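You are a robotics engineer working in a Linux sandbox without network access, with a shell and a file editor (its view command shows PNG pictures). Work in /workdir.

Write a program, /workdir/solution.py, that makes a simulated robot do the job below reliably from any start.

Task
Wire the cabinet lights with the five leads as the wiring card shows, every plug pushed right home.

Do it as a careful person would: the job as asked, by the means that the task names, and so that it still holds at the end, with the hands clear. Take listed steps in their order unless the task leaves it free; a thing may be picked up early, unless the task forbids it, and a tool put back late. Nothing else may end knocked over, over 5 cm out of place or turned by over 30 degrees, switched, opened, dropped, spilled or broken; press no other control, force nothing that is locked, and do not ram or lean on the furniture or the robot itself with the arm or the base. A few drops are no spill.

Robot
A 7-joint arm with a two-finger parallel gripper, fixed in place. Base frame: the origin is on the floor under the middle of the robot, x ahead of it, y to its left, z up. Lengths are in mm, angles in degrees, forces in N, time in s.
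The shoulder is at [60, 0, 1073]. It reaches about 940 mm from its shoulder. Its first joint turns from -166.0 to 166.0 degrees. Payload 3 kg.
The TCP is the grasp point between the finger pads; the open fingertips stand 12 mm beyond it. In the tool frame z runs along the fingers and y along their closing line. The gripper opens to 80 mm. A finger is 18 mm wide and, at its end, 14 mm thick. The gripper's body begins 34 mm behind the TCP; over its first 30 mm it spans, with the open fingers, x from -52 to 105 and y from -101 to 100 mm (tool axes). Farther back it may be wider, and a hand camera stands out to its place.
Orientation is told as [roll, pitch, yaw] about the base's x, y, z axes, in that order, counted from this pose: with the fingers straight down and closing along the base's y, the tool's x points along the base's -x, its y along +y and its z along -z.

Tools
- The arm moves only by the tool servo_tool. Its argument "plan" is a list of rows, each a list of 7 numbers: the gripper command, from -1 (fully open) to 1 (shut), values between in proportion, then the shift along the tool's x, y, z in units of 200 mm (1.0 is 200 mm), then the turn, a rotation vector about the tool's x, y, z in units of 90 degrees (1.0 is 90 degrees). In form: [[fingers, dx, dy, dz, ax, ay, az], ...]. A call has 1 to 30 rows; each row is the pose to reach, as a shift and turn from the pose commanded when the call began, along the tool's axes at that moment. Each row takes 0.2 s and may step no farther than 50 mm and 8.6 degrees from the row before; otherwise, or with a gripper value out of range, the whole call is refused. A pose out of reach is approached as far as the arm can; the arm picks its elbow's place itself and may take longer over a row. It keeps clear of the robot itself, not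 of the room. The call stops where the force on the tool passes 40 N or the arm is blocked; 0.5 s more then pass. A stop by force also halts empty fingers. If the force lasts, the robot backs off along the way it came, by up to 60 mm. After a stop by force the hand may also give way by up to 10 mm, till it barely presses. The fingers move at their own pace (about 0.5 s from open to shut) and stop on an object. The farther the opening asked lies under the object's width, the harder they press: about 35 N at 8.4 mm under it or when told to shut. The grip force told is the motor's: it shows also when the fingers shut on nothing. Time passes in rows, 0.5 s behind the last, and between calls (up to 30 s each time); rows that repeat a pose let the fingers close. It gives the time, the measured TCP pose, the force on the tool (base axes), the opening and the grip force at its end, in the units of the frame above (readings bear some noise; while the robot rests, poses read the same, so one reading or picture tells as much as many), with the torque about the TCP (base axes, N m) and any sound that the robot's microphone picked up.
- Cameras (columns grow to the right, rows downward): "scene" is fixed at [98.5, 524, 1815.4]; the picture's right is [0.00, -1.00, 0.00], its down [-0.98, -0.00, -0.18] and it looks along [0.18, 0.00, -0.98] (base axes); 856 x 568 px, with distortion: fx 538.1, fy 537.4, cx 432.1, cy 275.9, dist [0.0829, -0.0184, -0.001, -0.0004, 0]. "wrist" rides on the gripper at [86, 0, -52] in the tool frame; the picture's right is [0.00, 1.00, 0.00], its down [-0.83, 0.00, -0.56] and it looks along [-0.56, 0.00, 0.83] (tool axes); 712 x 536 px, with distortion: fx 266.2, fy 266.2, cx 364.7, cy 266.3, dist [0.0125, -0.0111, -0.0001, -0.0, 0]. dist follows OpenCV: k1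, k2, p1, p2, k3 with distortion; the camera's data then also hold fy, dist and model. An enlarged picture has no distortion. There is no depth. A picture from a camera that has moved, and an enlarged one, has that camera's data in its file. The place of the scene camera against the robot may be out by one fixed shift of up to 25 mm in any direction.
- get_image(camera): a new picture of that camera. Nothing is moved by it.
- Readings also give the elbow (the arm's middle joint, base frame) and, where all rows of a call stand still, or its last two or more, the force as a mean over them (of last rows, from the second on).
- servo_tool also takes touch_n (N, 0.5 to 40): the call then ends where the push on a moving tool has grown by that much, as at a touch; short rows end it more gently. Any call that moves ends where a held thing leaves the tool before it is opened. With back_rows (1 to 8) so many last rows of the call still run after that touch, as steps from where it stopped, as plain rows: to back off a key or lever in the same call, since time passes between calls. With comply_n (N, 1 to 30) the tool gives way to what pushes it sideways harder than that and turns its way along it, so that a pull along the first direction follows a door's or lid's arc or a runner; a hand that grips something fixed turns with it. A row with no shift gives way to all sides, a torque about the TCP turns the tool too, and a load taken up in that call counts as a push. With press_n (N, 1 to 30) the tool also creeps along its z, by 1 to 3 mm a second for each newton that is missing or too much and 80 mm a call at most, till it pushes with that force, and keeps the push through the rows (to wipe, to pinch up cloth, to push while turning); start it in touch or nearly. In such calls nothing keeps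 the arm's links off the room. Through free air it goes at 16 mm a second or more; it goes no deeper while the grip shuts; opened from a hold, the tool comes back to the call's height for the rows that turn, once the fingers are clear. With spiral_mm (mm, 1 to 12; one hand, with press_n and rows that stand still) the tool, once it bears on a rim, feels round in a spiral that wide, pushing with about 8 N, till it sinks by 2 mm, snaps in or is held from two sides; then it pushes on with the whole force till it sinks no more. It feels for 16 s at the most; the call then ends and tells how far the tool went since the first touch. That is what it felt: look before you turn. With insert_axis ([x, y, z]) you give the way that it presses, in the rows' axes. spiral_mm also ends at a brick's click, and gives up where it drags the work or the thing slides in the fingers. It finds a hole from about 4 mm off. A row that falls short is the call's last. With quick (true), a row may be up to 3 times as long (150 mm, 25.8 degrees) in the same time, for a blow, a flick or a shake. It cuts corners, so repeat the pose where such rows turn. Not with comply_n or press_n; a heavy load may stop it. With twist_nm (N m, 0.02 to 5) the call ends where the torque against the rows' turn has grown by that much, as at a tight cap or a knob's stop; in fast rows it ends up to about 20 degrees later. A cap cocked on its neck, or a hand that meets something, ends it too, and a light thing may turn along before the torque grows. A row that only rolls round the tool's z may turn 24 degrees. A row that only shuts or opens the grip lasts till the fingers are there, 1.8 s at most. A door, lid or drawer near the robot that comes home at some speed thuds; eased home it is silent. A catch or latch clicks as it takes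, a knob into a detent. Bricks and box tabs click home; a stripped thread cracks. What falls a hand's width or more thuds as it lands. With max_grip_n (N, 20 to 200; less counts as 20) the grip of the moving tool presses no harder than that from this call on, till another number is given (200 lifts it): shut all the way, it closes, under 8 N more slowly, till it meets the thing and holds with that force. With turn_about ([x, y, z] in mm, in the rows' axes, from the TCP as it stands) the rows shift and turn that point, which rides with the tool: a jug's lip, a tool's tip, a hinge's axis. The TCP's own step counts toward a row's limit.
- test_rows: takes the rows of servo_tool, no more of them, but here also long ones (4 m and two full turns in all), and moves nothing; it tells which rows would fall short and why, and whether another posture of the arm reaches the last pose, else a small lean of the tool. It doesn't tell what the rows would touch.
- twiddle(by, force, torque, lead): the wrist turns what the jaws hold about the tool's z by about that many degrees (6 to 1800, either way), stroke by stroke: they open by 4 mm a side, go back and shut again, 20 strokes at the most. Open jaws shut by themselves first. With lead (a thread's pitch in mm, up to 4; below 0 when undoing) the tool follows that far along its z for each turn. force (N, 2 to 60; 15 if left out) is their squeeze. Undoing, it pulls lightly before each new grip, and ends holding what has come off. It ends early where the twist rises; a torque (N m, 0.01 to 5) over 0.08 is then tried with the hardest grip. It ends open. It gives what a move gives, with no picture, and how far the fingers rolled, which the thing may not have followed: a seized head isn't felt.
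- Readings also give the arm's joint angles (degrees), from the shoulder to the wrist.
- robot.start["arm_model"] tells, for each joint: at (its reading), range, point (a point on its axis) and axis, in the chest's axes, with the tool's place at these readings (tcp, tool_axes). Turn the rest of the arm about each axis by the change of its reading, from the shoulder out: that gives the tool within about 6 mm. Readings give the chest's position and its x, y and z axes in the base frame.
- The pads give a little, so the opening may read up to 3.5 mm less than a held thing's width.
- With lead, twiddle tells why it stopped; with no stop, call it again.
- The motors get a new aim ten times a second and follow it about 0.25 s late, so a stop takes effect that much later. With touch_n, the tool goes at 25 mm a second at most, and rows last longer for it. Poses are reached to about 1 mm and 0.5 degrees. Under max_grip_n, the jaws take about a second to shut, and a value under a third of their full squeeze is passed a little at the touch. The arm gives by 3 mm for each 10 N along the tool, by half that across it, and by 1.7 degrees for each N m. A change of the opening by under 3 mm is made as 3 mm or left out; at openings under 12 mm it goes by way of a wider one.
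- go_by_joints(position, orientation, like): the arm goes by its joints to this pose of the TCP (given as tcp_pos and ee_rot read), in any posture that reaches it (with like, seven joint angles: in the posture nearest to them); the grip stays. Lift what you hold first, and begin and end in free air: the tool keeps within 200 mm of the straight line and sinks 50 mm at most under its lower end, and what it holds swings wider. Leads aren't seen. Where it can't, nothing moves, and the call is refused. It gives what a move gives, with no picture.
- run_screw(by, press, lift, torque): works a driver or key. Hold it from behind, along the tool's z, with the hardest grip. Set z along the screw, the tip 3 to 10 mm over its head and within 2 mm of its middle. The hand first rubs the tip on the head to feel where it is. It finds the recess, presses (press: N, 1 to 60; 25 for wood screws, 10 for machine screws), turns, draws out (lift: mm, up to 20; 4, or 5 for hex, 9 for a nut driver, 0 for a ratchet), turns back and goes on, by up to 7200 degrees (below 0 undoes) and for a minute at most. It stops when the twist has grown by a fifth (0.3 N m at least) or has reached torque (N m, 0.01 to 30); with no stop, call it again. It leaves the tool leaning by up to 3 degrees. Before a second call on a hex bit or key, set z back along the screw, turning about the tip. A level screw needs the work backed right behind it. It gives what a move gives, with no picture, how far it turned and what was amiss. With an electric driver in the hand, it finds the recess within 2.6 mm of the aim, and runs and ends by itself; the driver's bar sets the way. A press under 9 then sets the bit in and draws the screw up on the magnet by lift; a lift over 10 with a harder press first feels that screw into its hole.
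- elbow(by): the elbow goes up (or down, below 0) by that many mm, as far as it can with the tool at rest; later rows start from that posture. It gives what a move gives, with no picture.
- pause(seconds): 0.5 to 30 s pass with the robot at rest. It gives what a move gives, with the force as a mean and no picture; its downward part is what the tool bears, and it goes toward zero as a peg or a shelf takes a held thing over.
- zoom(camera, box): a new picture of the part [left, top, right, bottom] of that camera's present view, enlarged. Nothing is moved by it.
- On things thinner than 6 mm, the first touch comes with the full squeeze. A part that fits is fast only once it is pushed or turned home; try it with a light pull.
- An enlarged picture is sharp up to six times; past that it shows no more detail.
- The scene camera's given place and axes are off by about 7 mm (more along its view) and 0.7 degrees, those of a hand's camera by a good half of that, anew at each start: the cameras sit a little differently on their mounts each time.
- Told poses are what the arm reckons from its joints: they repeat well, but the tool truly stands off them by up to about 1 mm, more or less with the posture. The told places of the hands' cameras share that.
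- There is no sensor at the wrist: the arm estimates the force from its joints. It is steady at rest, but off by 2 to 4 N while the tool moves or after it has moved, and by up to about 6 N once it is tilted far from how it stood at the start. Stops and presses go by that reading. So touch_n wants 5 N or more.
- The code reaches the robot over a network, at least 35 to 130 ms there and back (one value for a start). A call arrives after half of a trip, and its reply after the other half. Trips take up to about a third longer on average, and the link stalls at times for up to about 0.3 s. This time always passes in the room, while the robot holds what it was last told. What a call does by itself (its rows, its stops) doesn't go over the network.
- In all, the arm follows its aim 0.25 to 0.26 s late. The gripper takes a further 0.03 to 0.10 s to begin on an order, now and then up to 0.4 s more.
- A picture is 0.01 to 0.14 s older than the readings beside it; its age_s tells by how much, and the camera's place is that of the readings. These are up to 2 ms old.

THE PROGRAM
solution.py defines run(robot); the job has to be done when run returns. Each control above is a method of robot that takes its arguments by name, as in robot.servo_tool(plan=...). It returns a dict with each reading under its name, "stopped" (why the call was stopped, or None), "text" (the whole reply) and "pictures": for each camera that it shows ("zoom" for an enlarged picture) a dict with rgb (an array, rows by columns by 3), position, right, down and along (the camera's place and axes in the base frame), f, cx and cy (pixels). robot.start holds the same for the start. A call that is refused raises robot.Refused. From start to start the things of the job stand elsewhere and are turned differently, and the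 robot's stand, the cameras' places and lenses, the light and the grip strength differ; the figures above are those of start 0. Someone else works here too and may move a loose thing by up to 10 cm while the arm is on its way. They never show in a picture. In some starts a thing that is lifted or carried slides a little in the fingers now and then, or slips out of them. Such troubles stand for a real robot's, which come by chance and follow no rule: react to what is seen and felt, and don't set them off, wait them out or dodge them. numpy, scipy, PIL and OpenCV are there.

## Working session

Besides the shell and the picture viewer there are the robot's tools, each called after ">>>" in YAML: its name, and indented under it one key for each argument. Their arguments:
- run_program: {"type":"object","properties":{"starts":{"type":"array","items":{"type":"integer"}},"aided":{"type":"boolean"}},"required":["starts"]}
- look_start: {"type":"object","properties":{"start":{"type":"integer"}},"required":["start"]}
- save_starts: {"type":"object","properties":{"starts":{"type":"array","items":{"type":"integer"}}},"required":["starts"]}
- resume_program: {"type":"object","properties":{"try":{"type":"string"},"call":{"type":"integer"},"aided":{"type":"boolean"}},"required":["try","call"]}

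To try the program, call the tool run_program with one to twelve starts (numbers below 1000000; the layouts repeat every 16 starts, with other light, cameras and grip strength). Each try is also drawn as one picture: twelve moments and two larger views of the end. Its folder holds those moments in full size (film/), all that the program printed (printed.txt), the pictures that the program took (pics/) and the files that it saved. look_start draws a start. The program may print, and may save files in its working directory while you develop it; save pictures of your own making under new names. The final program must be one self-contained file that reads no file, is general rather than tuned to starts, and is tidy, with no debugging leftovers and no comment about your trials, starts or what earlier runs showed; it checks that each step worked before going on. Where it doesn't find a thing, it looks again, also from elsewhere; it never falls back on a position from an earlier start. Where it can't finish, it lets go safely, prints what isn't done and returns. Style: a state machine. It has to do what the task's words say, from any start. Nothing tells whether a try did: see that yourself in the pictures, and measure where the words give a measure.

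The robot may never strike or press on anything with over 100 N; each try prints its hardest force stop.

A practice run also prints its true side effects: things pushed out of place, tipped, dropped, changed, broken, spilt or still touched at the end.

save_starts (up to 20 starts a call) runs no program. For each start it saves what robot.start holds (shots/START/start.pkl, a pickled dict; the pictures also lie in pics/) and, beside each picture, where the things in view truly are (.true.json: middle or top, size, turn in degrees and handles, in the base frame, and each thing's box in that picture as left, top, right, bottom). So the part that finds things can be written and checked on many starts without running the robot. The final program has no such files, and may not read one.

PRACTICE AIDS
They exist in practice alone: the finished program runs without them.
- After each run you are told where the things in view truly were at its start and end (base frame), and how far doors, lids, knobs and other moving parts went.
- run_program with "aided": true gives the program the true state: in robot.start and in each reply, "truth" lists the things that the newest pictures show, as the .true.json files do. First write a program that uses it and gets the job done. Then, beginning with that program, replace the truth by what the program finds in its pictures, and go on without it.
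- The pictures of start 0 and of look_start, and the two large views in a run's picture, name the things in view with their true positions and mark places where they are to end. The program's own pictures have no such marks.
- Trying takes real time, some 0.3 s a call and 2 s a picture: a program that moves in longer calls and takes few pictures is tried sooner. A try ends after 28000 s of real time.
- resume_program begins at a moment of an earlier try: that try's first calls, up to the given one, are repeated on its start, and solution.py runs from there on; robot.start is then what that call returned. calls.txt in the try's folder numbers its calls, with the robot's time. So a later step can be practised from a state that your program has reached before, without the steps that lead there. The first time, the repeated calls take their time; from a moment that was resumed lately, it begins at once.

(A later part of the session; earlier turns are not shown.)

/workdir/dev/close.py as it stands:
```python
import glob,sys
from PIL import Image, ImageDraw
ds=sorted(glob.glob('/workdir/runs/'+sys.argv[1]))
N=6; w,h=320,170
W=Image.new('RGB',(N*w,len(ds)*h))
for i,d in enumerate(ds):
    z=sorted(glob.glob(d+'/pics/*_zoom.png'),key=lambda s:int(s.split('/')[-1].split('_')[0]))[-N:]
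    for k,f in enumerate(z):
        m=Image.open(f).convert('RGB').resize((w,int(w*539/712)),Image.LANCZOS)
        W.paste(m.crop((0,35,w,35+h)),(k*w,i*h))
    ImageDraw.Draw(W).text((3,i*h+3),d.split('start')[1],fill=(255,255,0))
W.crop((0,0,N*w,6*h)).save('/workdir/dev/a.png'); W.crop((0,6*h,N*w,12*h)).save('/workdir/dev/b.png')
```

View /workdir/dev/a.png

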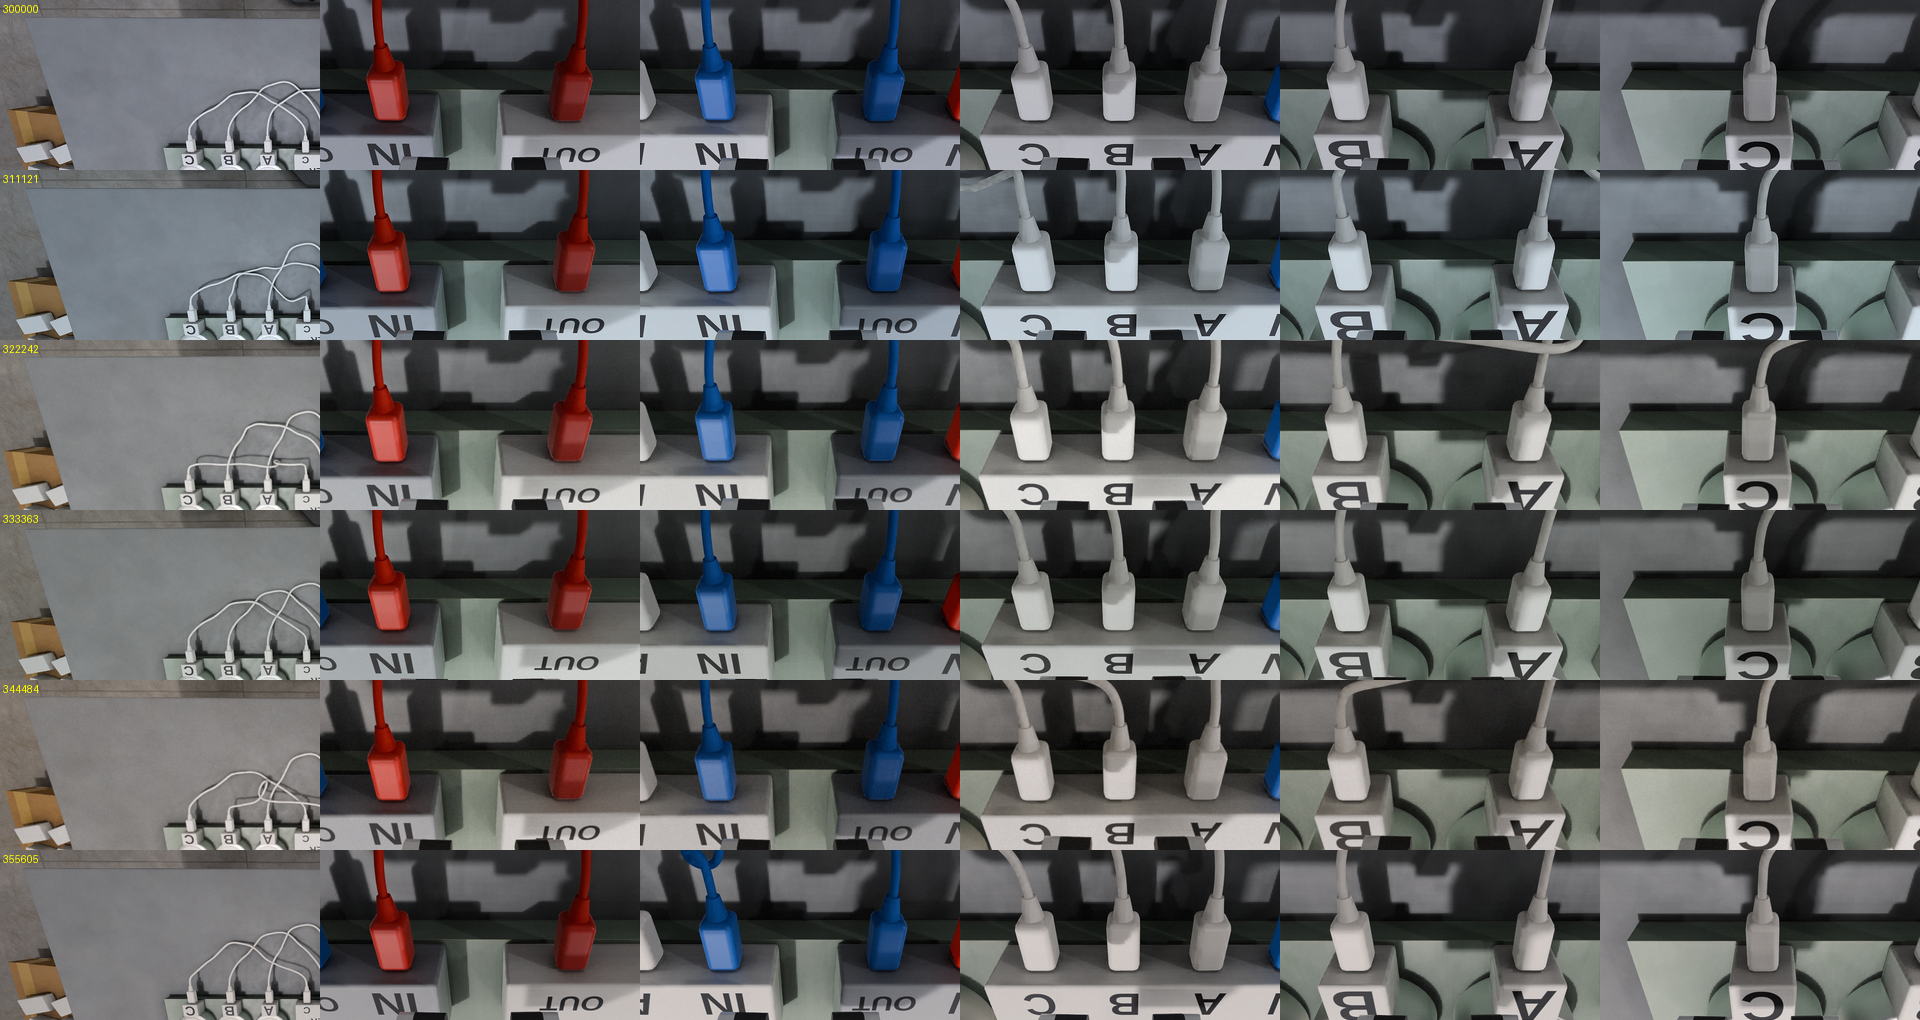

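View /workdir/dev/b.png

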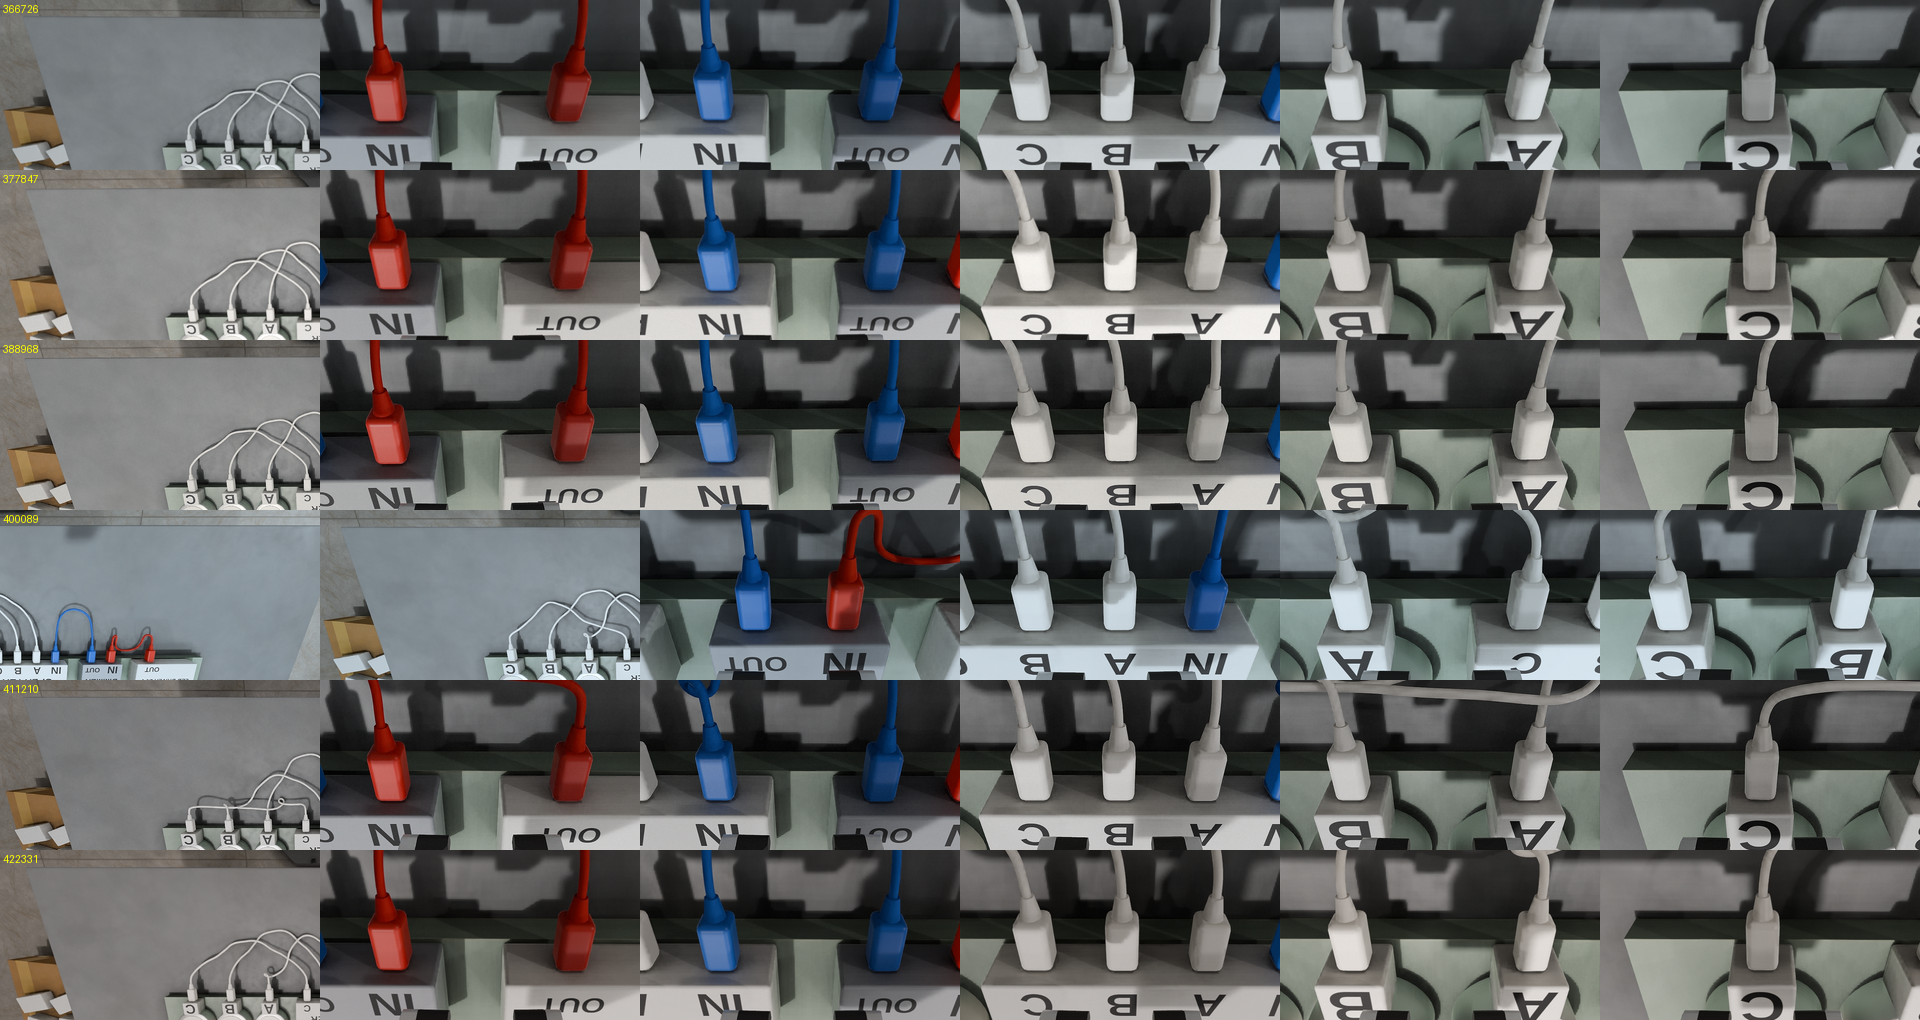

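>>> run_program:
  starts: [533452,544573,555694,566815,677948,688989,700030,711071,822105,833146,944178,955220]

```text
start 533452: the program ran to its end; ended at 597 s after 303 calls; force stops 1, the hardest at 40 N; side effects: none; picture: runs/031_start533452/film.png
truly, at the start (base frame, mm): red lead middle [70.0, 556.0, 743.0]; red plug middle [138.0, 541.0, 747.0], turned -127.0 degrees; red plug middle [103.0, 494.0, 747.0], turned -127.0 degrees; blue lead middle [195.0, 615.0, 743.0]; blue plug middle [258.0, 584.0, 747.0], turned -141.0 degrees; blue plug middle [213.0, 548.0, 747.0], turned -141.0 degrees; white lead middle [289.0, 438.0, 743.0]; white plug middle [390.0, 429.0, 747.0], turned -112.0 degrees; white plug middle [369.0, 375.0, 747.0], turned -112.0 degrees; white lead middle [457.0, 370.0, 743.0]; white plug middle [517.0, 286.0, 747.0], turned -164.0 degrees; white plug middle [461.0, 270.0, 747.0], turned -164.0 degrees; white lead middle [533.0, 230.0, 743.0]; white plug middle [567.0, 150.0, 747.0], turned -161.0 degrees; white plug middle [512.0, 132.0, 747.0], turned -161.0 degrees
truly, at the end (base frame, mm): red lead middle [275.0, 567.0, 758.0]; red plug middle [319.0, 553.0, 773.0], turned -45.0 degrees; red plug middle [263.0, 609.0, 773.0], turned -45.0 degrees; blue lead middle [329.0, 454.0, 767.0]; blue plug middle [348.0, 524.0, 773.0], turned -45.0 degrees; blue plug middle [399.0, 473.0, 773.0], turned -45.0 degrees; white lead middle [417.0, 328.0, 757.0]; white plug middle [426.0, 446.0, 773.0], turned -45.0 degrees; white plug middle [535.0, 337.0, 773.0], turned -45.0 degrees; white lead middle [462.0, 294.0, 756.0]; white plug middle [453.0, 419.0, 773.0], turned -45.0 degrees; white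 plug middle [592.0, 280.0, 773.0], turned -45.0 degrees; white lead middle [526.0, 289.0, 767.0]; white plug middle [480.0, 392.0, 773.0], turned -45.0 degrees; white plug middle [648.0, 224.0, 773.0], turned -46.0 degrees
tug: the fingers closed to 7.2 mm

start 544573: the program ran to its end; ended at 511 s after 283 calls; force stops 0; side effects: none; picture: runs/031_start544573/film.png
truly, at the start (base frame, mm): red lead middle [203.0, 793.0, 743.0]; red plug middle [256.0, 749.0, 747.0], turned -155.0 degrees; red plug middle [204.0, 724.0, 747.0], turned -155.0 degrees; blue lead middle [288.0, 675.0, 743.0]; blue plug middle [357.0, 684.0, 747.0], turned -108.0 degrees; blue plug middle [339.0, 629.0, 747.0], turned -108.0 degrees; white lead middle [383.0, 573.0, 743.0]; white plug middle [484.0, 560.0, 747.0], turned -114.0 degrees; white plug middle [461.0, 507.0, 747.0], turned -114.0 degrees; white lead middle [545.0, 443.0, 743.0]; white plug middle [602.0, 359.0, 747.0], turned -163.0 degrees; white plug middle [547.0, 342.0, 747.0], turned -163.0 degrees; white lead middle [788.0, 285.0, 743.0]; white plug middle [888.0, 281.0, 747.0], turned -156.0 degrees; white plug middle [835.0, 257.0, 747.0], turned -156.0 degrees
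truly, at the end (base frame, mm): red lead middle [354.0, 644.0, 768.0]; red plug middle [369.0, 715.0, 773.0], turned -45.0 degrees; red plug middle [425.0, 659.0, 773.0], turned -45.0 degrees; blue lead middle [435.0, 561.0, 767.0]; blue plug middle [454.0, 631.0, 773.0], turned -45.0 degrees; blue plug middle [505.0, 579.0, 773.0], turned -45.0 degrees; white lead middle [523.0, 434.0, 756.0]; white plug middle [532.0, 552.0, 773.0], turned -45.0 degrees; white plug middle [641.0, 443.0, 773.0], turned -45.0 degrees; white lead middle [569.0, 397.0, 755.0]; white plug middle [559.0, 525.0, 773.0], turned -44.0 degrees; white plug middle [698.0, 387.0, 773.0], turned -45.0 degrees; white lead middle [635.0, 364.0, 760.0]; white plug middle [586.0, 498.0, 773.0], turned -45.0 degrees; white plug middle [754.0, 330.0, 773.0], turned -45.0 degrees

start 555694: the program ran to its end; ended at 554 s after 295 calls; force stops 0; side effects: none; picture: runs/031_start555694/film.png
truly, at the start (base frame, mm): red lead middle [65.0, 617.0, 743.0]; red plug middle [134.0, 617.0, 747.0], turned -115.0 degrees; red plug middle [109.0, 565.0, 747.0], turned -115.0 degrees; blue lead middle [182.0, 619.0, 743.0]; blue plug middle [240.0, 580.0, 747.0], turned -150.0 degrees; blue plug middle [190.0, 550.0, 747.0], turned -149.0 degrees; white lead middle [295.0, 437.0, 743.0]; white plug middle [387.0, 393.0, 747.0], turned -132.0 degrees; white plug middle [348.0, 351.0, 747.0], turned -132.0 degrees; white lead middle [434.0, 305.0, 743.0]; white plug middle [513.0, 240.0, 747.0], turned -146.0 degrees; white plug middle [465.0, 208.0, 747.0], turned -146.0 degrees; white lead middle [554.0, 239.0, 743.0]; white plug middle [588.0, 146.0, 747.0], turned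 -171.0 degrees; white plug middle [530.0, 137.0, 747.0], turned -171.0 degrees
truly, at the end (base frame, mm): red lead middle [248.0, 538.0, 767.0]; red plug middle [263.0, 609.0, 773.0], turned -45.0 degrees; red plug middle [319.0, 553.0, 773.0], turned -45.0 degrees; blue lead middle [341.0, 459.0, 768.0]; blue plug middle [348.0, 524.0, 773.0], turned -45.0 degrees; blue plug middle [399.0, 473.0, 773.0], turned -45.0 degrees; white lead middle [416.0, 329.0, 756.0]; white plug middle [426.0, 446.0, 773.0], turned -45.0 degrees; white plug middle [535.0, 337.0, 773.0], turned -45.0 degrees; white lead middle [462.0, 304.0, 754.0]; white plug middle [453.0, 419.0, 773.0], turned -45.0 degrees; white plug middle [591.0, 281.0, 773.0], turned -46.0 degrees; white lead middle [522.0, 267.0, 761.0]; white plug middle [480.0, 392.0, 773.0], turned -45.0 degrees; white plug middle [648.0, 224.0, 773.0], turned -44.0 degrees

start 566815: the program ran to its end; ended at 491 s after 269 calls; force stops 0; side effects: none; picture: runs/031_start566815/film.png
truly, at the start (base frame, mm): red lead middle [59.0, 550.0, 743.0]; red plug middle [128.0, 546.0, 747.0], turned -118.0 degrees; red plug middle [100.0, 494.0, 747.0], turned -118.0 degrees; blue lead middle [250.0, 512.0, 743.0]; blue plug middle [313.0, 483.0, 747.0], turned -139.0 degrees; blue plug middle [269.0, 445.0, 747.0], turned -139.0 degrees; white lead middle [331.0, 441.0, 743.0]; white plug middle [417.0, 394.0, 747.0], turned -128.0 degrees; white plug middle [381.0, 348.0, 747.0], turned -128.0 degrees; white lead middle [357.0, 267.0, 743.0]; white plug middle [439.0, 206.0, 747.0], turned -143.0 degrees; white plug middle [392.0, 172.0, 747.0], turned -143.0 degrees; white lead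 middle [481.0, 161.0, 743.0]; white plug middle [539.0, 108.0, 747.0], turned -122.0 degrees; white plug middle [508.0, 59.0, 747.0], turned -122.0 degrees
truly, at the end (base frame, mm): red lead middle [248.0, 538.0, 767.0]; red plug middle [263.0, 609.0, 773.0], turned -45.0 degrees; red plug middle [319.0, 553.0, 773.0], turned -45.0 degrees; blue lead middle [329.0, 455.0, 767.0]; blue plug middle [348.0, 525.0, 773.0], turned -45.0 degrees; blue plug middle [399.0, 473.0, 773.0], turned -45.0 degrees; white lead middle [413.0, 333.0, 756.0]; white plug middle [426.0, 446.0, 773.0], turned -45.0 degrees; white plug middle [535.0, 337.0, 773.0], turned -45.0 degrees; white lead middle [462.0, 291.0, 759.0]; white plug middle [453.0, 419.0, 773.0], turned -45.0 degrees; white plug middle [592.0, 281.0, 773.0], turned -45.0 degrees; white lead middle [511.0, 263.0, 757.0]; white plug middle [480.0, 392.0, 773.0], turned -45.0 degrees; white plug middle [648.0, 224.0, 773.0], turned -45.0 degrees

start 677948: the program ran to its end; ended at 556 s after 282 calls; force stops 0; side effects: none; picture: runs/031_start677948/film.png
truly, at the start (base frame, mm): red lead middle [70.0, 556.0, 743.0]; red plug middle [138.0, 541.0, 747.0], turned -127.0 degrees; red plug middle [103.0, 494.0, 747.0], turned -127.0 degrees; blue lead middle [195.0, 615.0, 743.0]; blue plug middle [258.0, 584.0, 747.0], turned -141.0 degrees; blue plug middle [213.0, 548.0, 747.0], turned -141.0 degrees; white lead middle [289.0, 438.0, 743.0]; white plug middle [390.0, 429.0, 747.0], turned -112.0 degrees; white plug middle [369.0, 375.0, 747.0], turned -112.0 degrees; white lead middle [457.0, 370.0, 743.0]; white plug middle [517.0, 286.0, 747.0], turned -164.0 degrees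; white plug middle [461.0, 270.0, 747.0], turned -164.0 degrees; white lead middle [533.0, 230.0, 743.0]; white plug middle [567.0, 150.0, 747.0], turned -161.0 degrees; white plug middle [512.0, 132.0, 747.0], turned -161.0 degrees
truly, at the end (base frame, mm): red lead middle [274.0, 567.0, 758.0]; red plug middle [319.0, 553.0, 773.0], turned -45.0 degrees; red plug middle [263.0, 609.0, 773.0], turned -46.0 degrees; blue lead middle [329.0, 455.0, 767.0]; blue plug middle [348.0, 524.0, 773.0], turned -45.0 degrees; blue plug middle [399.0, 473.0, 773.0], turned -45.0 degrees; white lead middle [413.0, 335.0, 756.0]; white plug middle [426.0, 446.0, 773.0], turned -45.0 degrees; white plug middle [535.0, 337.0, 773.0], turned -45.0 degrees; white lead middle [462.0, 295.0, 755.0]; white plug middle [453.0, 419.0, 773.0], turned -45.0 degrees; white plug middle [592.0, 281.0, 773.0], turned -45.0 degrees; white lead middle [522.0, 279.0, 768.0]; white plug middle [480.0, 392.0, 773.0], turned -45.0 degrees; white plug middle [648.0, 224.0, 773.0], turned -45.0 degrees

start 688989: the program ran to its end; ended at 518 s after 277 calls; force stops 0; side effects: none; picture: runs/031_start688989/film.png
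truly, at the start (base frame, mm): red lead middle [203.0, 793.0, 743.0]; red plug middle [256.0, 749.0, 747.0], turned -155.0 degrees; red plug middle [204.0, 724.0, 747.0], turned -155.0 degrees; blue lead middle [288.0, 675.0, 743.0]; blue plug middle [357.0, 684.0, 747.0], turned -108.0 degrees; blue plug middle [339.0, 629.0, 747.0], turned -108.0 degrees; white lead middle [383.0, 573.0, 743.0]; white plug middle [484.0, 560.0, 747.0], turned -114.0 degrees; white plug middle [461.0, 507.0, 747.0], turned -114.0 degrees; white lead middle [545.0, 443.0, 743.0]; white plug middle [602.0, 359.0, 747.0], turned -163.0 degrees; white plug middle [547.0, 342.0, 747.0], turned -163.0 degrees; white lead middle [788.0, 285.0, 743.0]; white plug middle [888.0, 281.0, 747.0], turned -156.0 degrees; white plug middle [835.0, 257.0, 747.0], turned -156.0 degrees
truly, at the end (base frame, mm): red lead middle [354.0, 644.0, 768.0]; red plug middle [369.0, 715.0, 773.0], turned -45.0 degrees; red plug middle [425.0, 659.0, 773.0], turned -45.0 degrees; blue lead middle [436.0, 561.0, 767.0]; blue plug middle [454.0, 631.0, 773.0], turned -45.0 degrees; blue plug middle [505.0, 579.0, 773.0], turned -45.0 degrees; white lead middle [522.0, 434.0, 756.0]; white plug middle [532.0, 552.0, 773.0], turned -45.0 degrees; white plug middle [641.0, 443.0, 773.0], turned -45.0 degrees; white lead middle [569.0, 397.0, 756.0]; white plug middle [559.0, 525.0, 773.0], turned -45.0 degrees; white plug middle [698.0, 387.0, 773.0], turned -45.0 degrees; white lead middle [634.0, 362.0, 762.0]; white plug middle [586.0, 498.0, 773.0], turned -45.0 degrees; white plug middle [754.0, 330.0, 773.0], turned -45.0 degrees

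start 700030: the program ran to its end; ended at 540 s after 286 calls; force stops 0; side effects: none; picture: runs/031_start700030/film.png
truly, at the start (base frame, mm): red lead middle [65.0, 617.0, 743.0]; red plug middle [134.0, 617.0, 747.0], turned -115.0 degrees; red plug middle [109.0, 565.0, 747.0], turned -115.0 degrees; blue lead middle [182.0, 619.0, 743.0]; blue plug middle [240.0, 580.0, 747.0], turned -150.0 degrees; blue plug middle [190.0, 550.0, 747.0], turned -149.0 degrees; white lead middle [295.0, 437.0, 743.0]; white plug middle [387.0, 393.0, 747.0], turned -132.0 degrees; white plug middle [348.0, 351.0, 747.0], turned -132.0 degrees; white lead middle [434.0, 305.0, 743.0]; white plug middle [513.0, 240.0, 747.0], turned -146.0 degrees; white plug middle [465.0, 208.0, 747.0], turned -146.0 degrees; white lead middle [554.0, 239.0, 743.0]; white plug middle [588.0, 146.0, 747.0], turned -171.0 degrees; white plug middle [530.0, 137.0, 747.0], turned -171.0 degrees
truly, at the end (base frame, mm): red lead middle [248.0, 538.0, 767.0]; red plug middle [263.0, 609.0, 773.0], turned -45.0 degrees; red plug middle [319.0, 553.0, 773.0], turned -45.0 degrees; blue lead middle [341.0, 460.0, 768.0]; blue plug middle [348.0, 524.0, 773.0], turned -45.0 degrees; blue plug middle [399.0, 473.0, 773.0], turned -45.0 degrees; white lead middle [416.0, 329.0, 756.0]; white plug middle [426.0, 446.0, 773.0], turned -45.0 degrees; white plug middle [535.0, 337.0, 773.0], turned -45.0 degrees; white lead middle [462.0, 304.0, 755.0]; white plug middle [453.0, 419.0, 773.0], turned -45.0 degrees; white plug middle [591.0, 281.0, 773.0], turned -46.0 degrees; white lead middle [522.0, 268.0, 761.0]; white plug middle [480.0, 392.0, 773.0], turned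 -45.0 degrees; white plug middle [648.0, 224.0, 773.0], turned -45.0 degrees

start 711071: the program ran to its end; ended at 536 s after 292 calls; force stops 0; side effects: none; picture: runs/031_start711071/film.png
truly, at the start (base frame, mm): red lead middle [59.0, 550.0, 743.0]; red plug middle [128.0, 546.0, 747.0], turned -118.0 degrees; red plug middle [100.0, 494.0, 747.0], turned -118.0 degrees; blue lead middle [250.0, 512.0, 743.0]; blue plug middle [313.0, 483.0, 747.0], turned -139.0 degrees; blue plug middle [269.0, 445.0, 747.0], turned -139.0 degrees; white lead middle [331.0, 441.0, 743.0]; white plug middle [417.0, 394.0, 747.0], turned -128.0 degrees; white plug middle [381.0, 348.0, 747.0], turned -128.0 degrees; white lead middle [357.0, 267.0, 743.0]; white plug middle [439.0, 206.0, 747.0], turned -143.0 degrees; white plug middle [392.0, 172.0, 747.0], turned -143.0 degrees; white lead middle [481.0, 161.0, 743.0]; white plug middle [539.0, 108.0, 747.0], turned -122.0 degrees; white plug middle [508.0, 59.0, 747.0], turned -122.0 degrees
truly, at the end (base frame, mm): red lead middle [261.0, 542.0, 769.0]; red plug middle [263.0, 609.0, 773.0], turned -45.0 degrees; red plug middle [319.0, 553.0, 773.0], turned -45.0 degrees; blue lead middle [329.0, 454.0, 767.0]; blue plug middle [348.0, 525.0, 773.0], turned -45.0 degrees; blue plug middle [399.0, 473.0, 773.0], turned -45.0 degrees; white lead middle [413.0, 333.0, 756.0]; white plug middle [426.0, 446.0, 773.0], turned -45.0 degrees; white plug middle [535.0, 337.0, 773.0], turned -45.0 degrees; white lead middle [513.0, 257.0, 757.0]; white plug middle [480.0, 392.0, 773.0], turned -45.0 degrees; white plug middle [648.0, 224.0, 773.0], turned -45.0 degrees; white lead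 middle [457.0, 301.0, 759.0]; white plug middle [453.0, 419.0, 773.0], turned -45.0 degrees; white plug middle [592.0, 280.0, 773.0], turned -45.0 degrees

start 822105: the program ran to its end; ended at 547 s after 282 calls; force stops 0; side effects: none; picture: runs/031_start822105/film.png
truly, at the start (base frame, mm): red lead middle [81.0, 626.0, 743.0]; red plug middle [147.0, 605.0, 747.0], turned -133.0 degrees; red plug middle [107.0, 562.0, 747.0], turned -133.0 degrees; blue lead middle [255.0, 492.0, 743.0]; blue plug middle [319.0, 464.0, 747.0], turned -139.0 degrees; blue plug middle [276.0, 425.0, 747.0], turned -139.0 degrees; white lead middle [328.0, 521.0, 743.0]; white plug middle [419.0, 475.0, 747.0], turned -134.0 degrees; white plug middle [379.0, 433.0, 747.0], turned -134.0 degrees; white lead middle [470.0, 284.0, 743.0]; white plug middle [572.0, 285.0, 747.0], turned -106.0 degrees; white plug middle [556.0, 230.0, 747.0], turned -106.0 degrees; white lead middle [765.0, 211.0, 744.0]; white plug middle [855.0, 194.0, 747.0], turned -168.0 degrees; white plug middle [798.0, 182.0, 747.0], turned -168.0 degrees
truly, at the end (base frame, mm): red lead middle [310.0, 602.0, 758.0]; red plug middle [355.0, 588.0, 773.0], turned -45.0 degrees; red plug middle [298.0, 645.0, 773.0], turned -45.0 degrees; blue lead middle [365.0, 490.0, 767.0]; blue plug middle [383.0, 560.0, 773.0], turned -45.0 degrees; blue plug middle [435.0, 508.0, 773.0], turned -45.0 degrees; white lead middle [470.0, 372.0, 758.0]; white plug middle [461.0, 481.0, 772.0], turned -45.0 degrees; white plug middle [570.0, 372.0, 773.0], turned -45.0 degrees; white lead middle [499.0, 327.0, 755.0]; white plug middle [488.0, 454.0, 773.0], turned -45.0 degrees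; white plug middle [627.0, 316.0, 773.0], turned -45.0 degrees; white lead middle [557.0, 293.0, 759.0]; white plug middle [515.0, 428.0, 773.0], turned -45.0 degrees; white plug middle [683.0, 259.0, 773.0], turned -45.0 degrees

start 833146: the program ran to its end; ended at 539 s after 274 calls; force stops 0; side effects: none; picture: runs/031_start833146/film.png
truly, at the start (base frame, mm): red lead middle [215.0, 769.0, 743.0]; red plug middle [268.0, 725.0, 747.0], turned -155.0 degrees; red plug middle [216.0, 700.0, 747.0], turned -155.0 degrees; blue lead middle [257.0, 492.0, 743.0]; blue plug middle [325.0, 477.0, 747.0], turned -127.0 degrees; blue plug middle [289.0, 431.0, 747.0], turned -127.0 degrees; white lead middle [399.0, 564.0, 743.0]; white plug middle [475.0, 496.0, 747.0], turned -149.0 degrees; white plug middle [425.0, 466.0, 747.0], turned -149.0 degrees; white lead middle [554.0, 392.0, 743.0]; white plug middle [602.0, 302.0, 747.0], turned -169.0 degrees; white plug middle [545.0, 291.0, 747.0], turned -169.0 degrees; white lead middle [672.0, 244.0, 743.0]; white plug middle [769.0, 212.0, 747.0], turned -125.0 degrees; white plug middle [735.0, 164.0, 747.0], turned -125.0 degrees
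truly, at the end (base frame, mm): red lead middle [381.0, 576.0, 760.0]; red plug middle [369.0, 645.0, 773.0], turned 135.0 degrees; red plug middle [425.0, 588.0, 773.0], turned -45.0 degrees; blue lead middle [448.0, 494.0, 768.0]; blue plug middle [454.0, 560.0, 773.0], turned -45.0 degrees; blue plug middle [505.0, 508.0, 773.0], turned -45.0 degrees; white lead middle [590.0, 336.0, 760.0]; white plug middle [559.0, 454.0, 773.0], turned -45.0 degrees; white plug middle [698.0, 316.0, 773.0], turned -45.0 degrees; white lead middle [523.0, 363.0, 755.0]; white plug middle [532.0, 481.0, 773.0], turned -45.0 degrees; white plug middle [641.0, 372.0, 773.0], turned -45.0 degrees; white lead middle [637.0, 318.0, 769.0]; white plug middle [586.0, 427.0, 773.0], turned -44.0 degrees; white plug middle [754.0, 260.0, 773.0], turned -47.0 degrees

start 944178: the program ran to its end; ended at 513 s after 270 calls; force stops 0; side effects: none; picture: runs/031_start944178/film.png
truly, at the start (base frame, mm): red lead middle [80.0, 776.0, 743.0]; red plug middle [143.0, 748.0, 747.0], turned -139.0 degrees; red plug middle [100.0, 710.0, 747.0], turned -138.0 degrees; blue lead middle [212.0, 679.0, 743.0]; blue plug middle [262.0, 630.0, 747.0], turned -159.0 degrees; blue plug middle [208.0, 609.0, 747.0], turned -159.0 degrees; white lead middle [270.0, 567.0, 743.0]; white plug middle [363.0, 537.0, 747.0], turned -120.0 degrees; white plug middle [334.0, 487.0, 747.0], turned -120.0 degrees; white lead middle [367.0, 337.0, 743.0]; white plug middle [462.0, 299.0, 747.0], turned -128.0 degrees; white plug middle [426.0, 254.0, 747.0], turned -128.0 degrees; white lead middle [601.0, 293.0, 743.0]; white plug middle [658.0, 207.0, 747.0], turned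 -164.0 degrees; white plug middle [602.0, 192.0, 747.0], turned -164.0 degrees
truly, at the end (base frame, mm): red lead middle [248.0, 608.0, 767.0]; red plug middle [263.0, 680.0, 773.0], turned -45.0 degrees; red plug middle [319.0, 623.0, 773.0], turned -45.0 degrees; blue lead middle [341.0, 523.0, 759.0]; blue plug middle [348.0, 595.0, 773.0], turned -33.0 degrees; blue plug middle [399.0, 544.0, 773.0], turned -45.0 degrees; white lead middle [489.0, 405.0, 774.0]; white plug middle [592.0, 351.0, 773.0], turned -45.0 degrees; white plug middle [453.0, 490.0, 773.0], turned -45.0 degrees; white lead middle [417.0, 398.0, 756.0]; white plug middle [426.0, 516.0, 773.0], turned -44.0 degrees; white plug middle [535.0, 408.0, 773.0], turned -45.0 degrees; white lead middle [511.0, 327.0, 760.0]; white plug middle [480.0, 463.0, 773.0], turned -44.0 degrees; white plug middle [648.0, 295.0, 773.0], turned -46.0 degrees

start 955220: the program ran to its end; ended at 493 s after 252 calls; force stops 0; side effects: none; picture: runs/031_start955220/film.png
truly, at the start (base frame, mm): red lead middle [38.0, 768.0, 743.0]; red plug middle [105.0, 751.0, 747.0], turned -129.0 degrees; red plug middle [69.0, 706.0, 747.0], turned -129.0 degrees; blue lead middle [204.0, 566.0, 743.0]; blue plug middle [273.0, 569.0, 747.0], turned -112.0 degrees; blue plug middle [252.0, 515.0, 747.0], turned -112.0 degrees; white lead middle [326.0, 593.0, 743.0]; white plug middle [403.0, 525.0, 747.0], turned -148.0 degrees; white plug middle [354.0, 495.0, 747.0], turned -148.0 degrees; white lead middle [341.0, 387.0, 743.0]; white plug middle [443.0, 389.0, 747.0], turned -105.0 degrees; white plug middle [428.0, 333.0, 747.0], turned -105.0 degrees; white lead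 middle [721.0, 312.0, 743.0]; white plug middle [822.0, 292.0, 747.0], turned -155.0 degrees; white plug middle [769.0, 268.0, 747.0], turned -155.0 degrees
truly, at the end (base frame, mm): red lead middle [261.0, 684.0, 769.0]; red plug middle [263.0, 751.0, 773.0], turned -45.0 degrees; red plug middle [319.0, 694.0, 773.0], turned -45.0 degrees; blue lead middle [329.0, 596.0, 767.0]; blue plug middle [348.0, 666.0, 773.0], turned -45.0 degrees; blue plug middle [399.0, 614.0, 773.0], turned -45.0 degrees; white lead middle [415.0, 472.0, 756.0]; white plug middle [426.0, 587.0, 773.0], turned -45.0 degrees; white plug middle [535.0, 478.0, 773.0], turned -45.0 degrees; white lead middle [513.0, 399.0, 756.0]; white plug middle [480.0, 534.0, 773.0], turned -45.0 degrees; white plug middle [648.0, 365.0, 773.0], turned -45.0 degrees; white lead middle [492.0, 450.0, 770.0]; white plug middle [453.0, 560.0, 773.0], turned -45.0 degrees; white plug middle [592.0, 422.0, 773.0], turned -45.0 degrees
```

```bash
cd /workdir && python dev/close.py '031_*'; grep -v "servo_tool$\|zoom$\|get_image$\|go_by_joints$" runs/03[01]_*/calls.txt | head -20; cat runs/031_*/printed.txt; md5sum solution.py runs/03[01]_start{300000,955220}/solution.py 2>/dev/null
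```

```text
tug: the fingers closed to 7.2 mm
34359008d7e5afc5a3f6dd37ed4cb7bf  solution.py
34359008d7e5afc5a3f6dd37ed4cb7bf  runs/030_start300000/solution.py
34359008d7e5afc5a3f6dd37ed4cb7bf  runs/031_start955220/solution.py
```

View /workdir/dev/a.png

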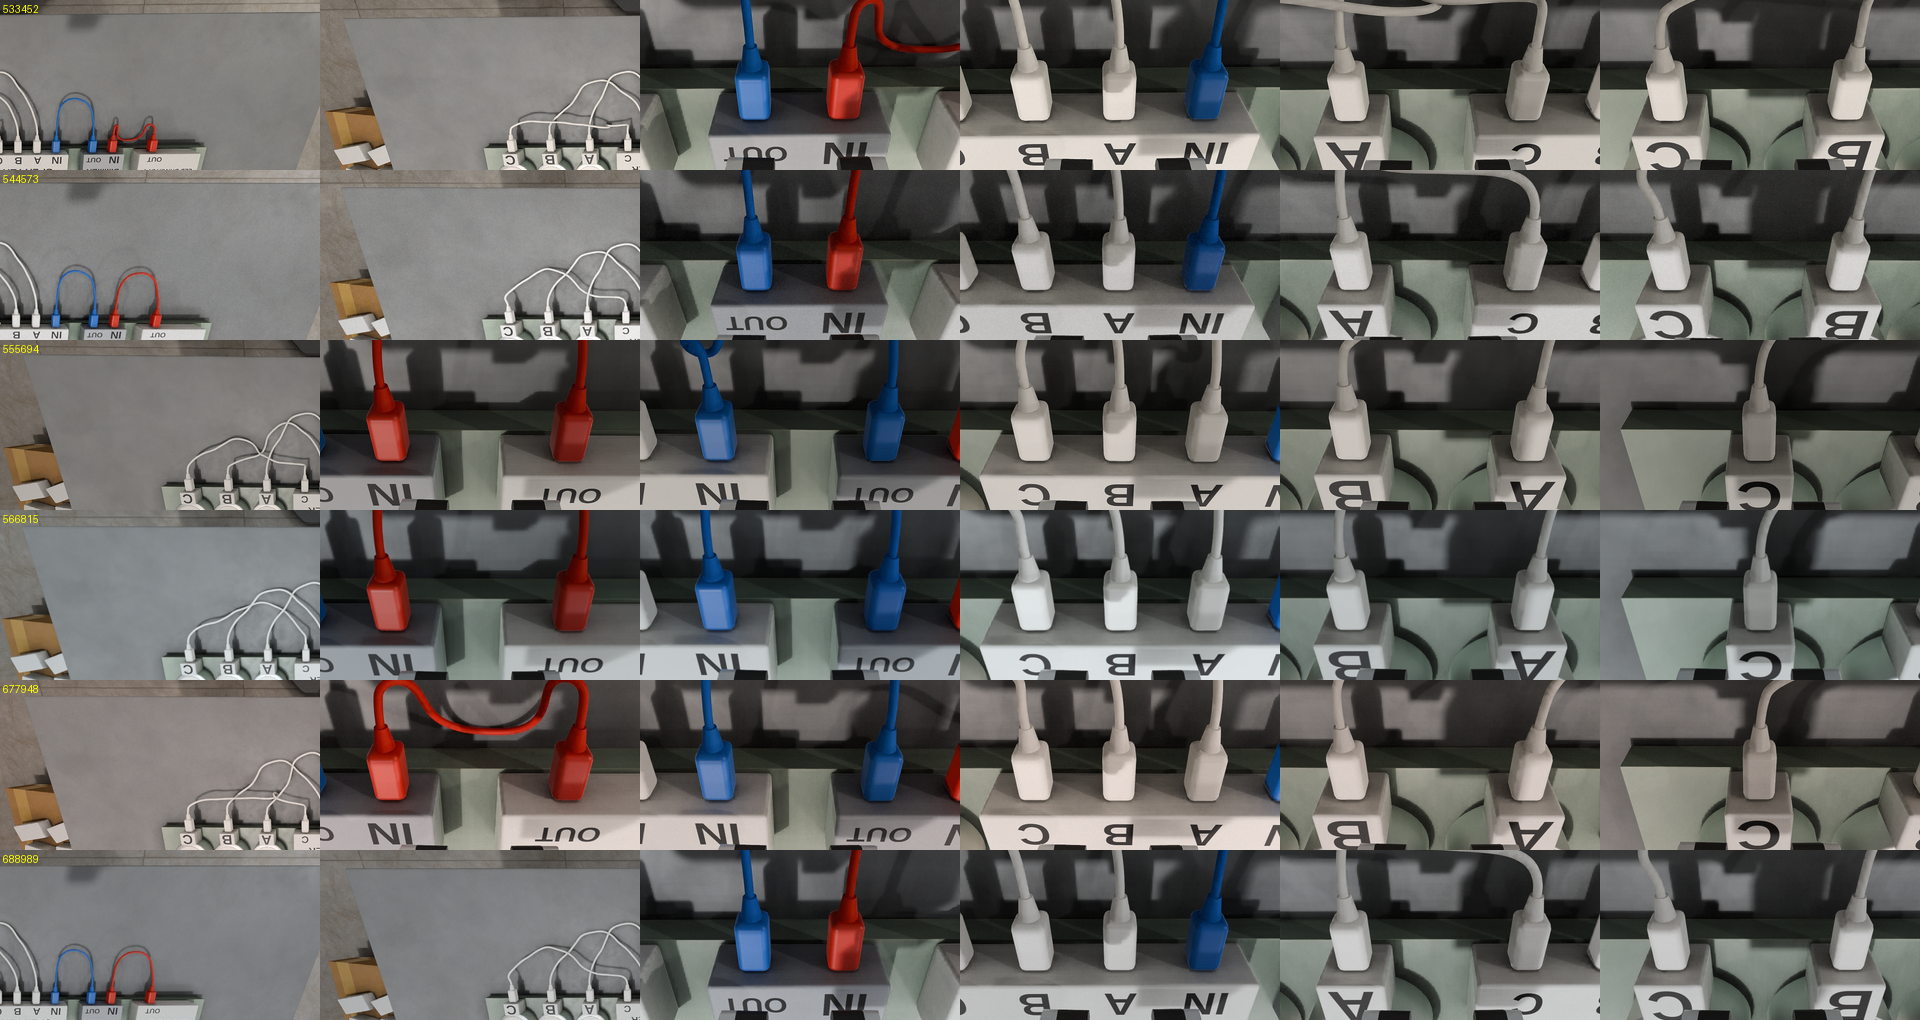

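View /workdir/dev/b.png

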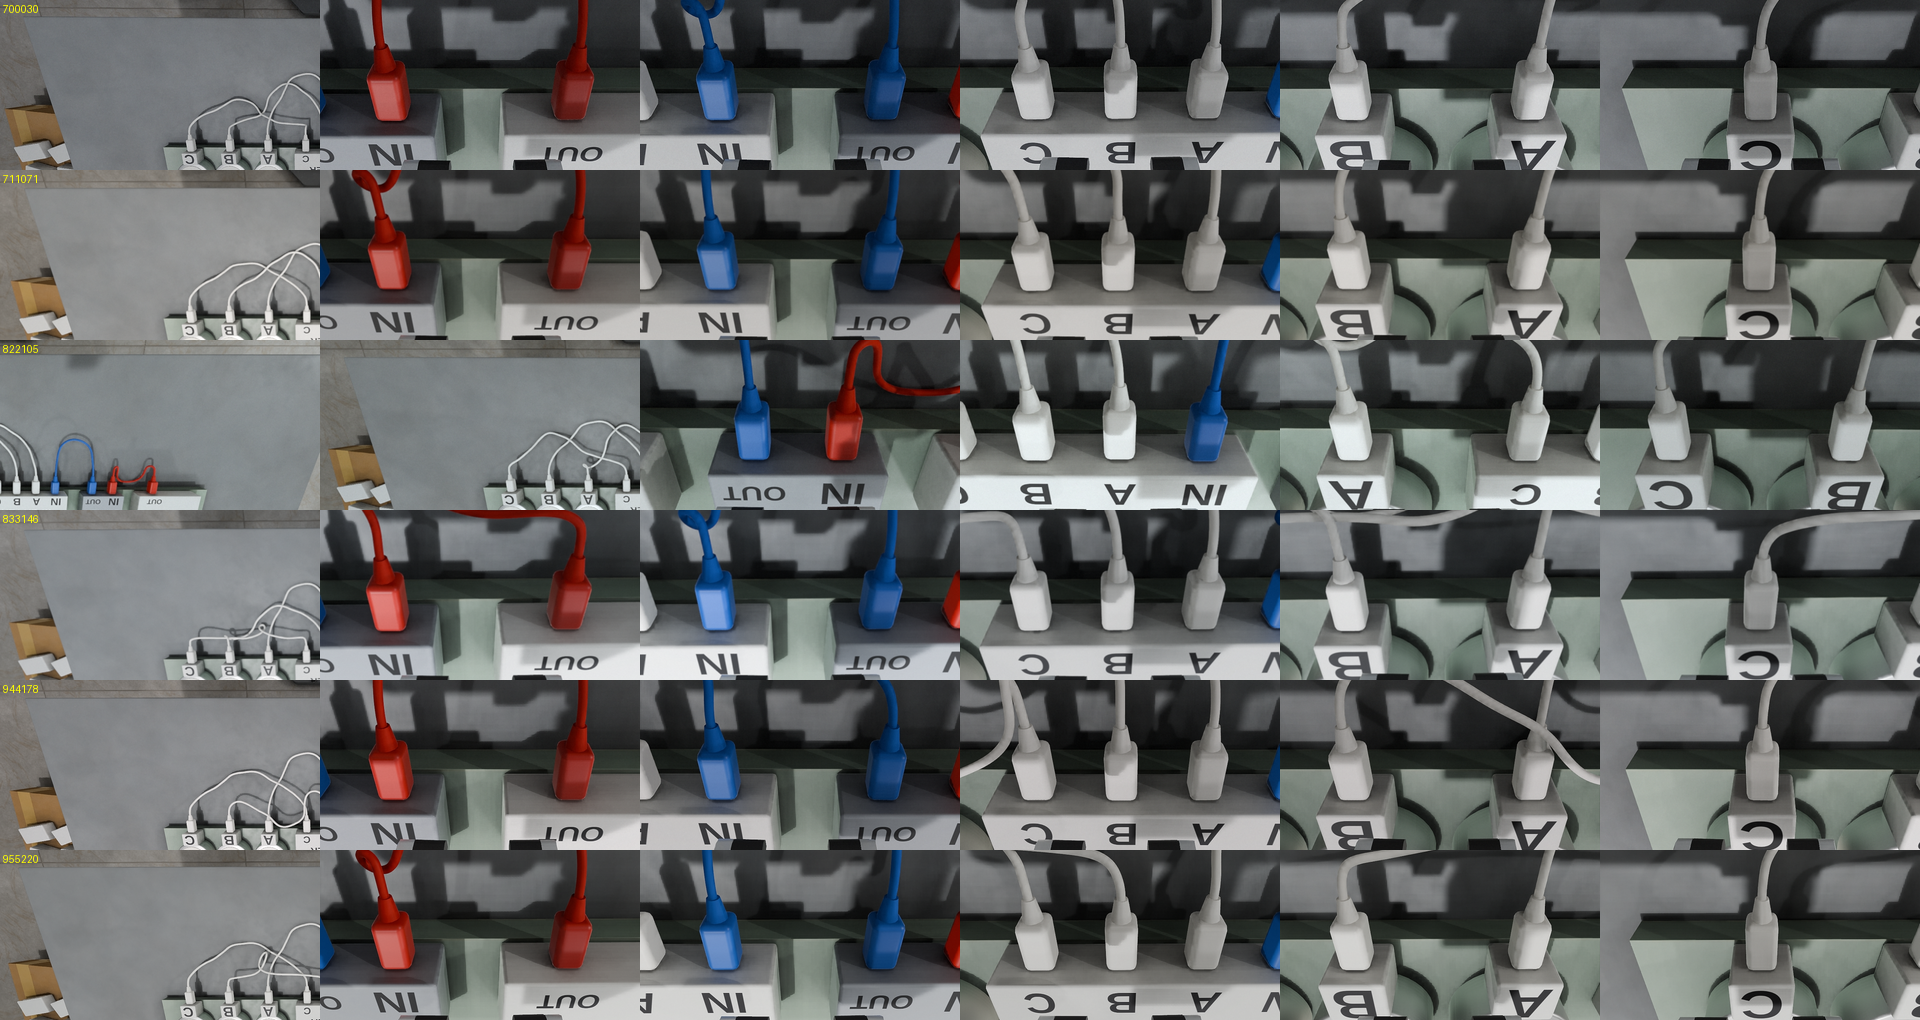

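View /workdir/runs/031_start533452/film.png

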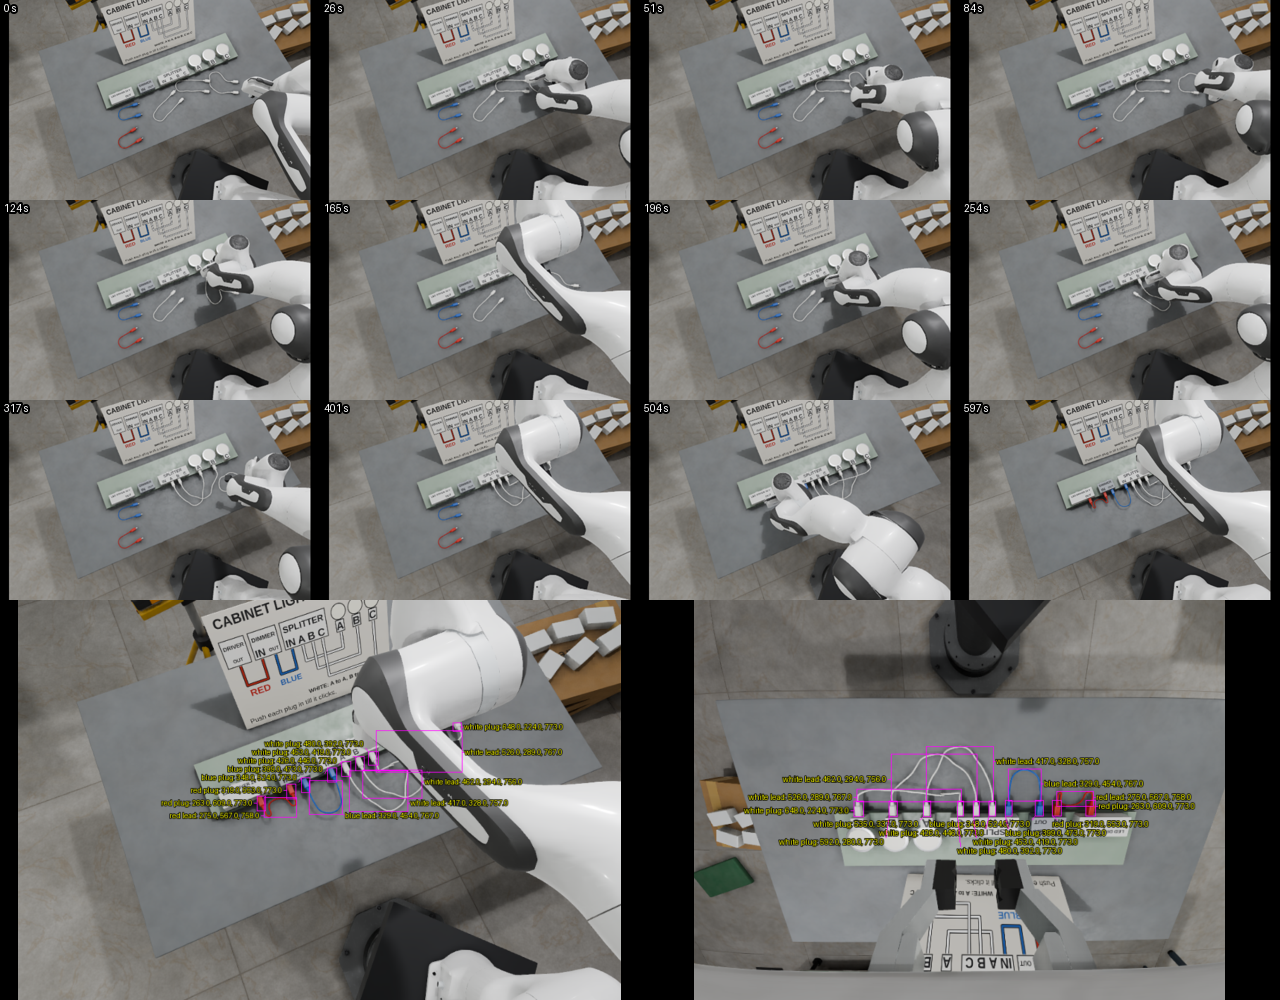

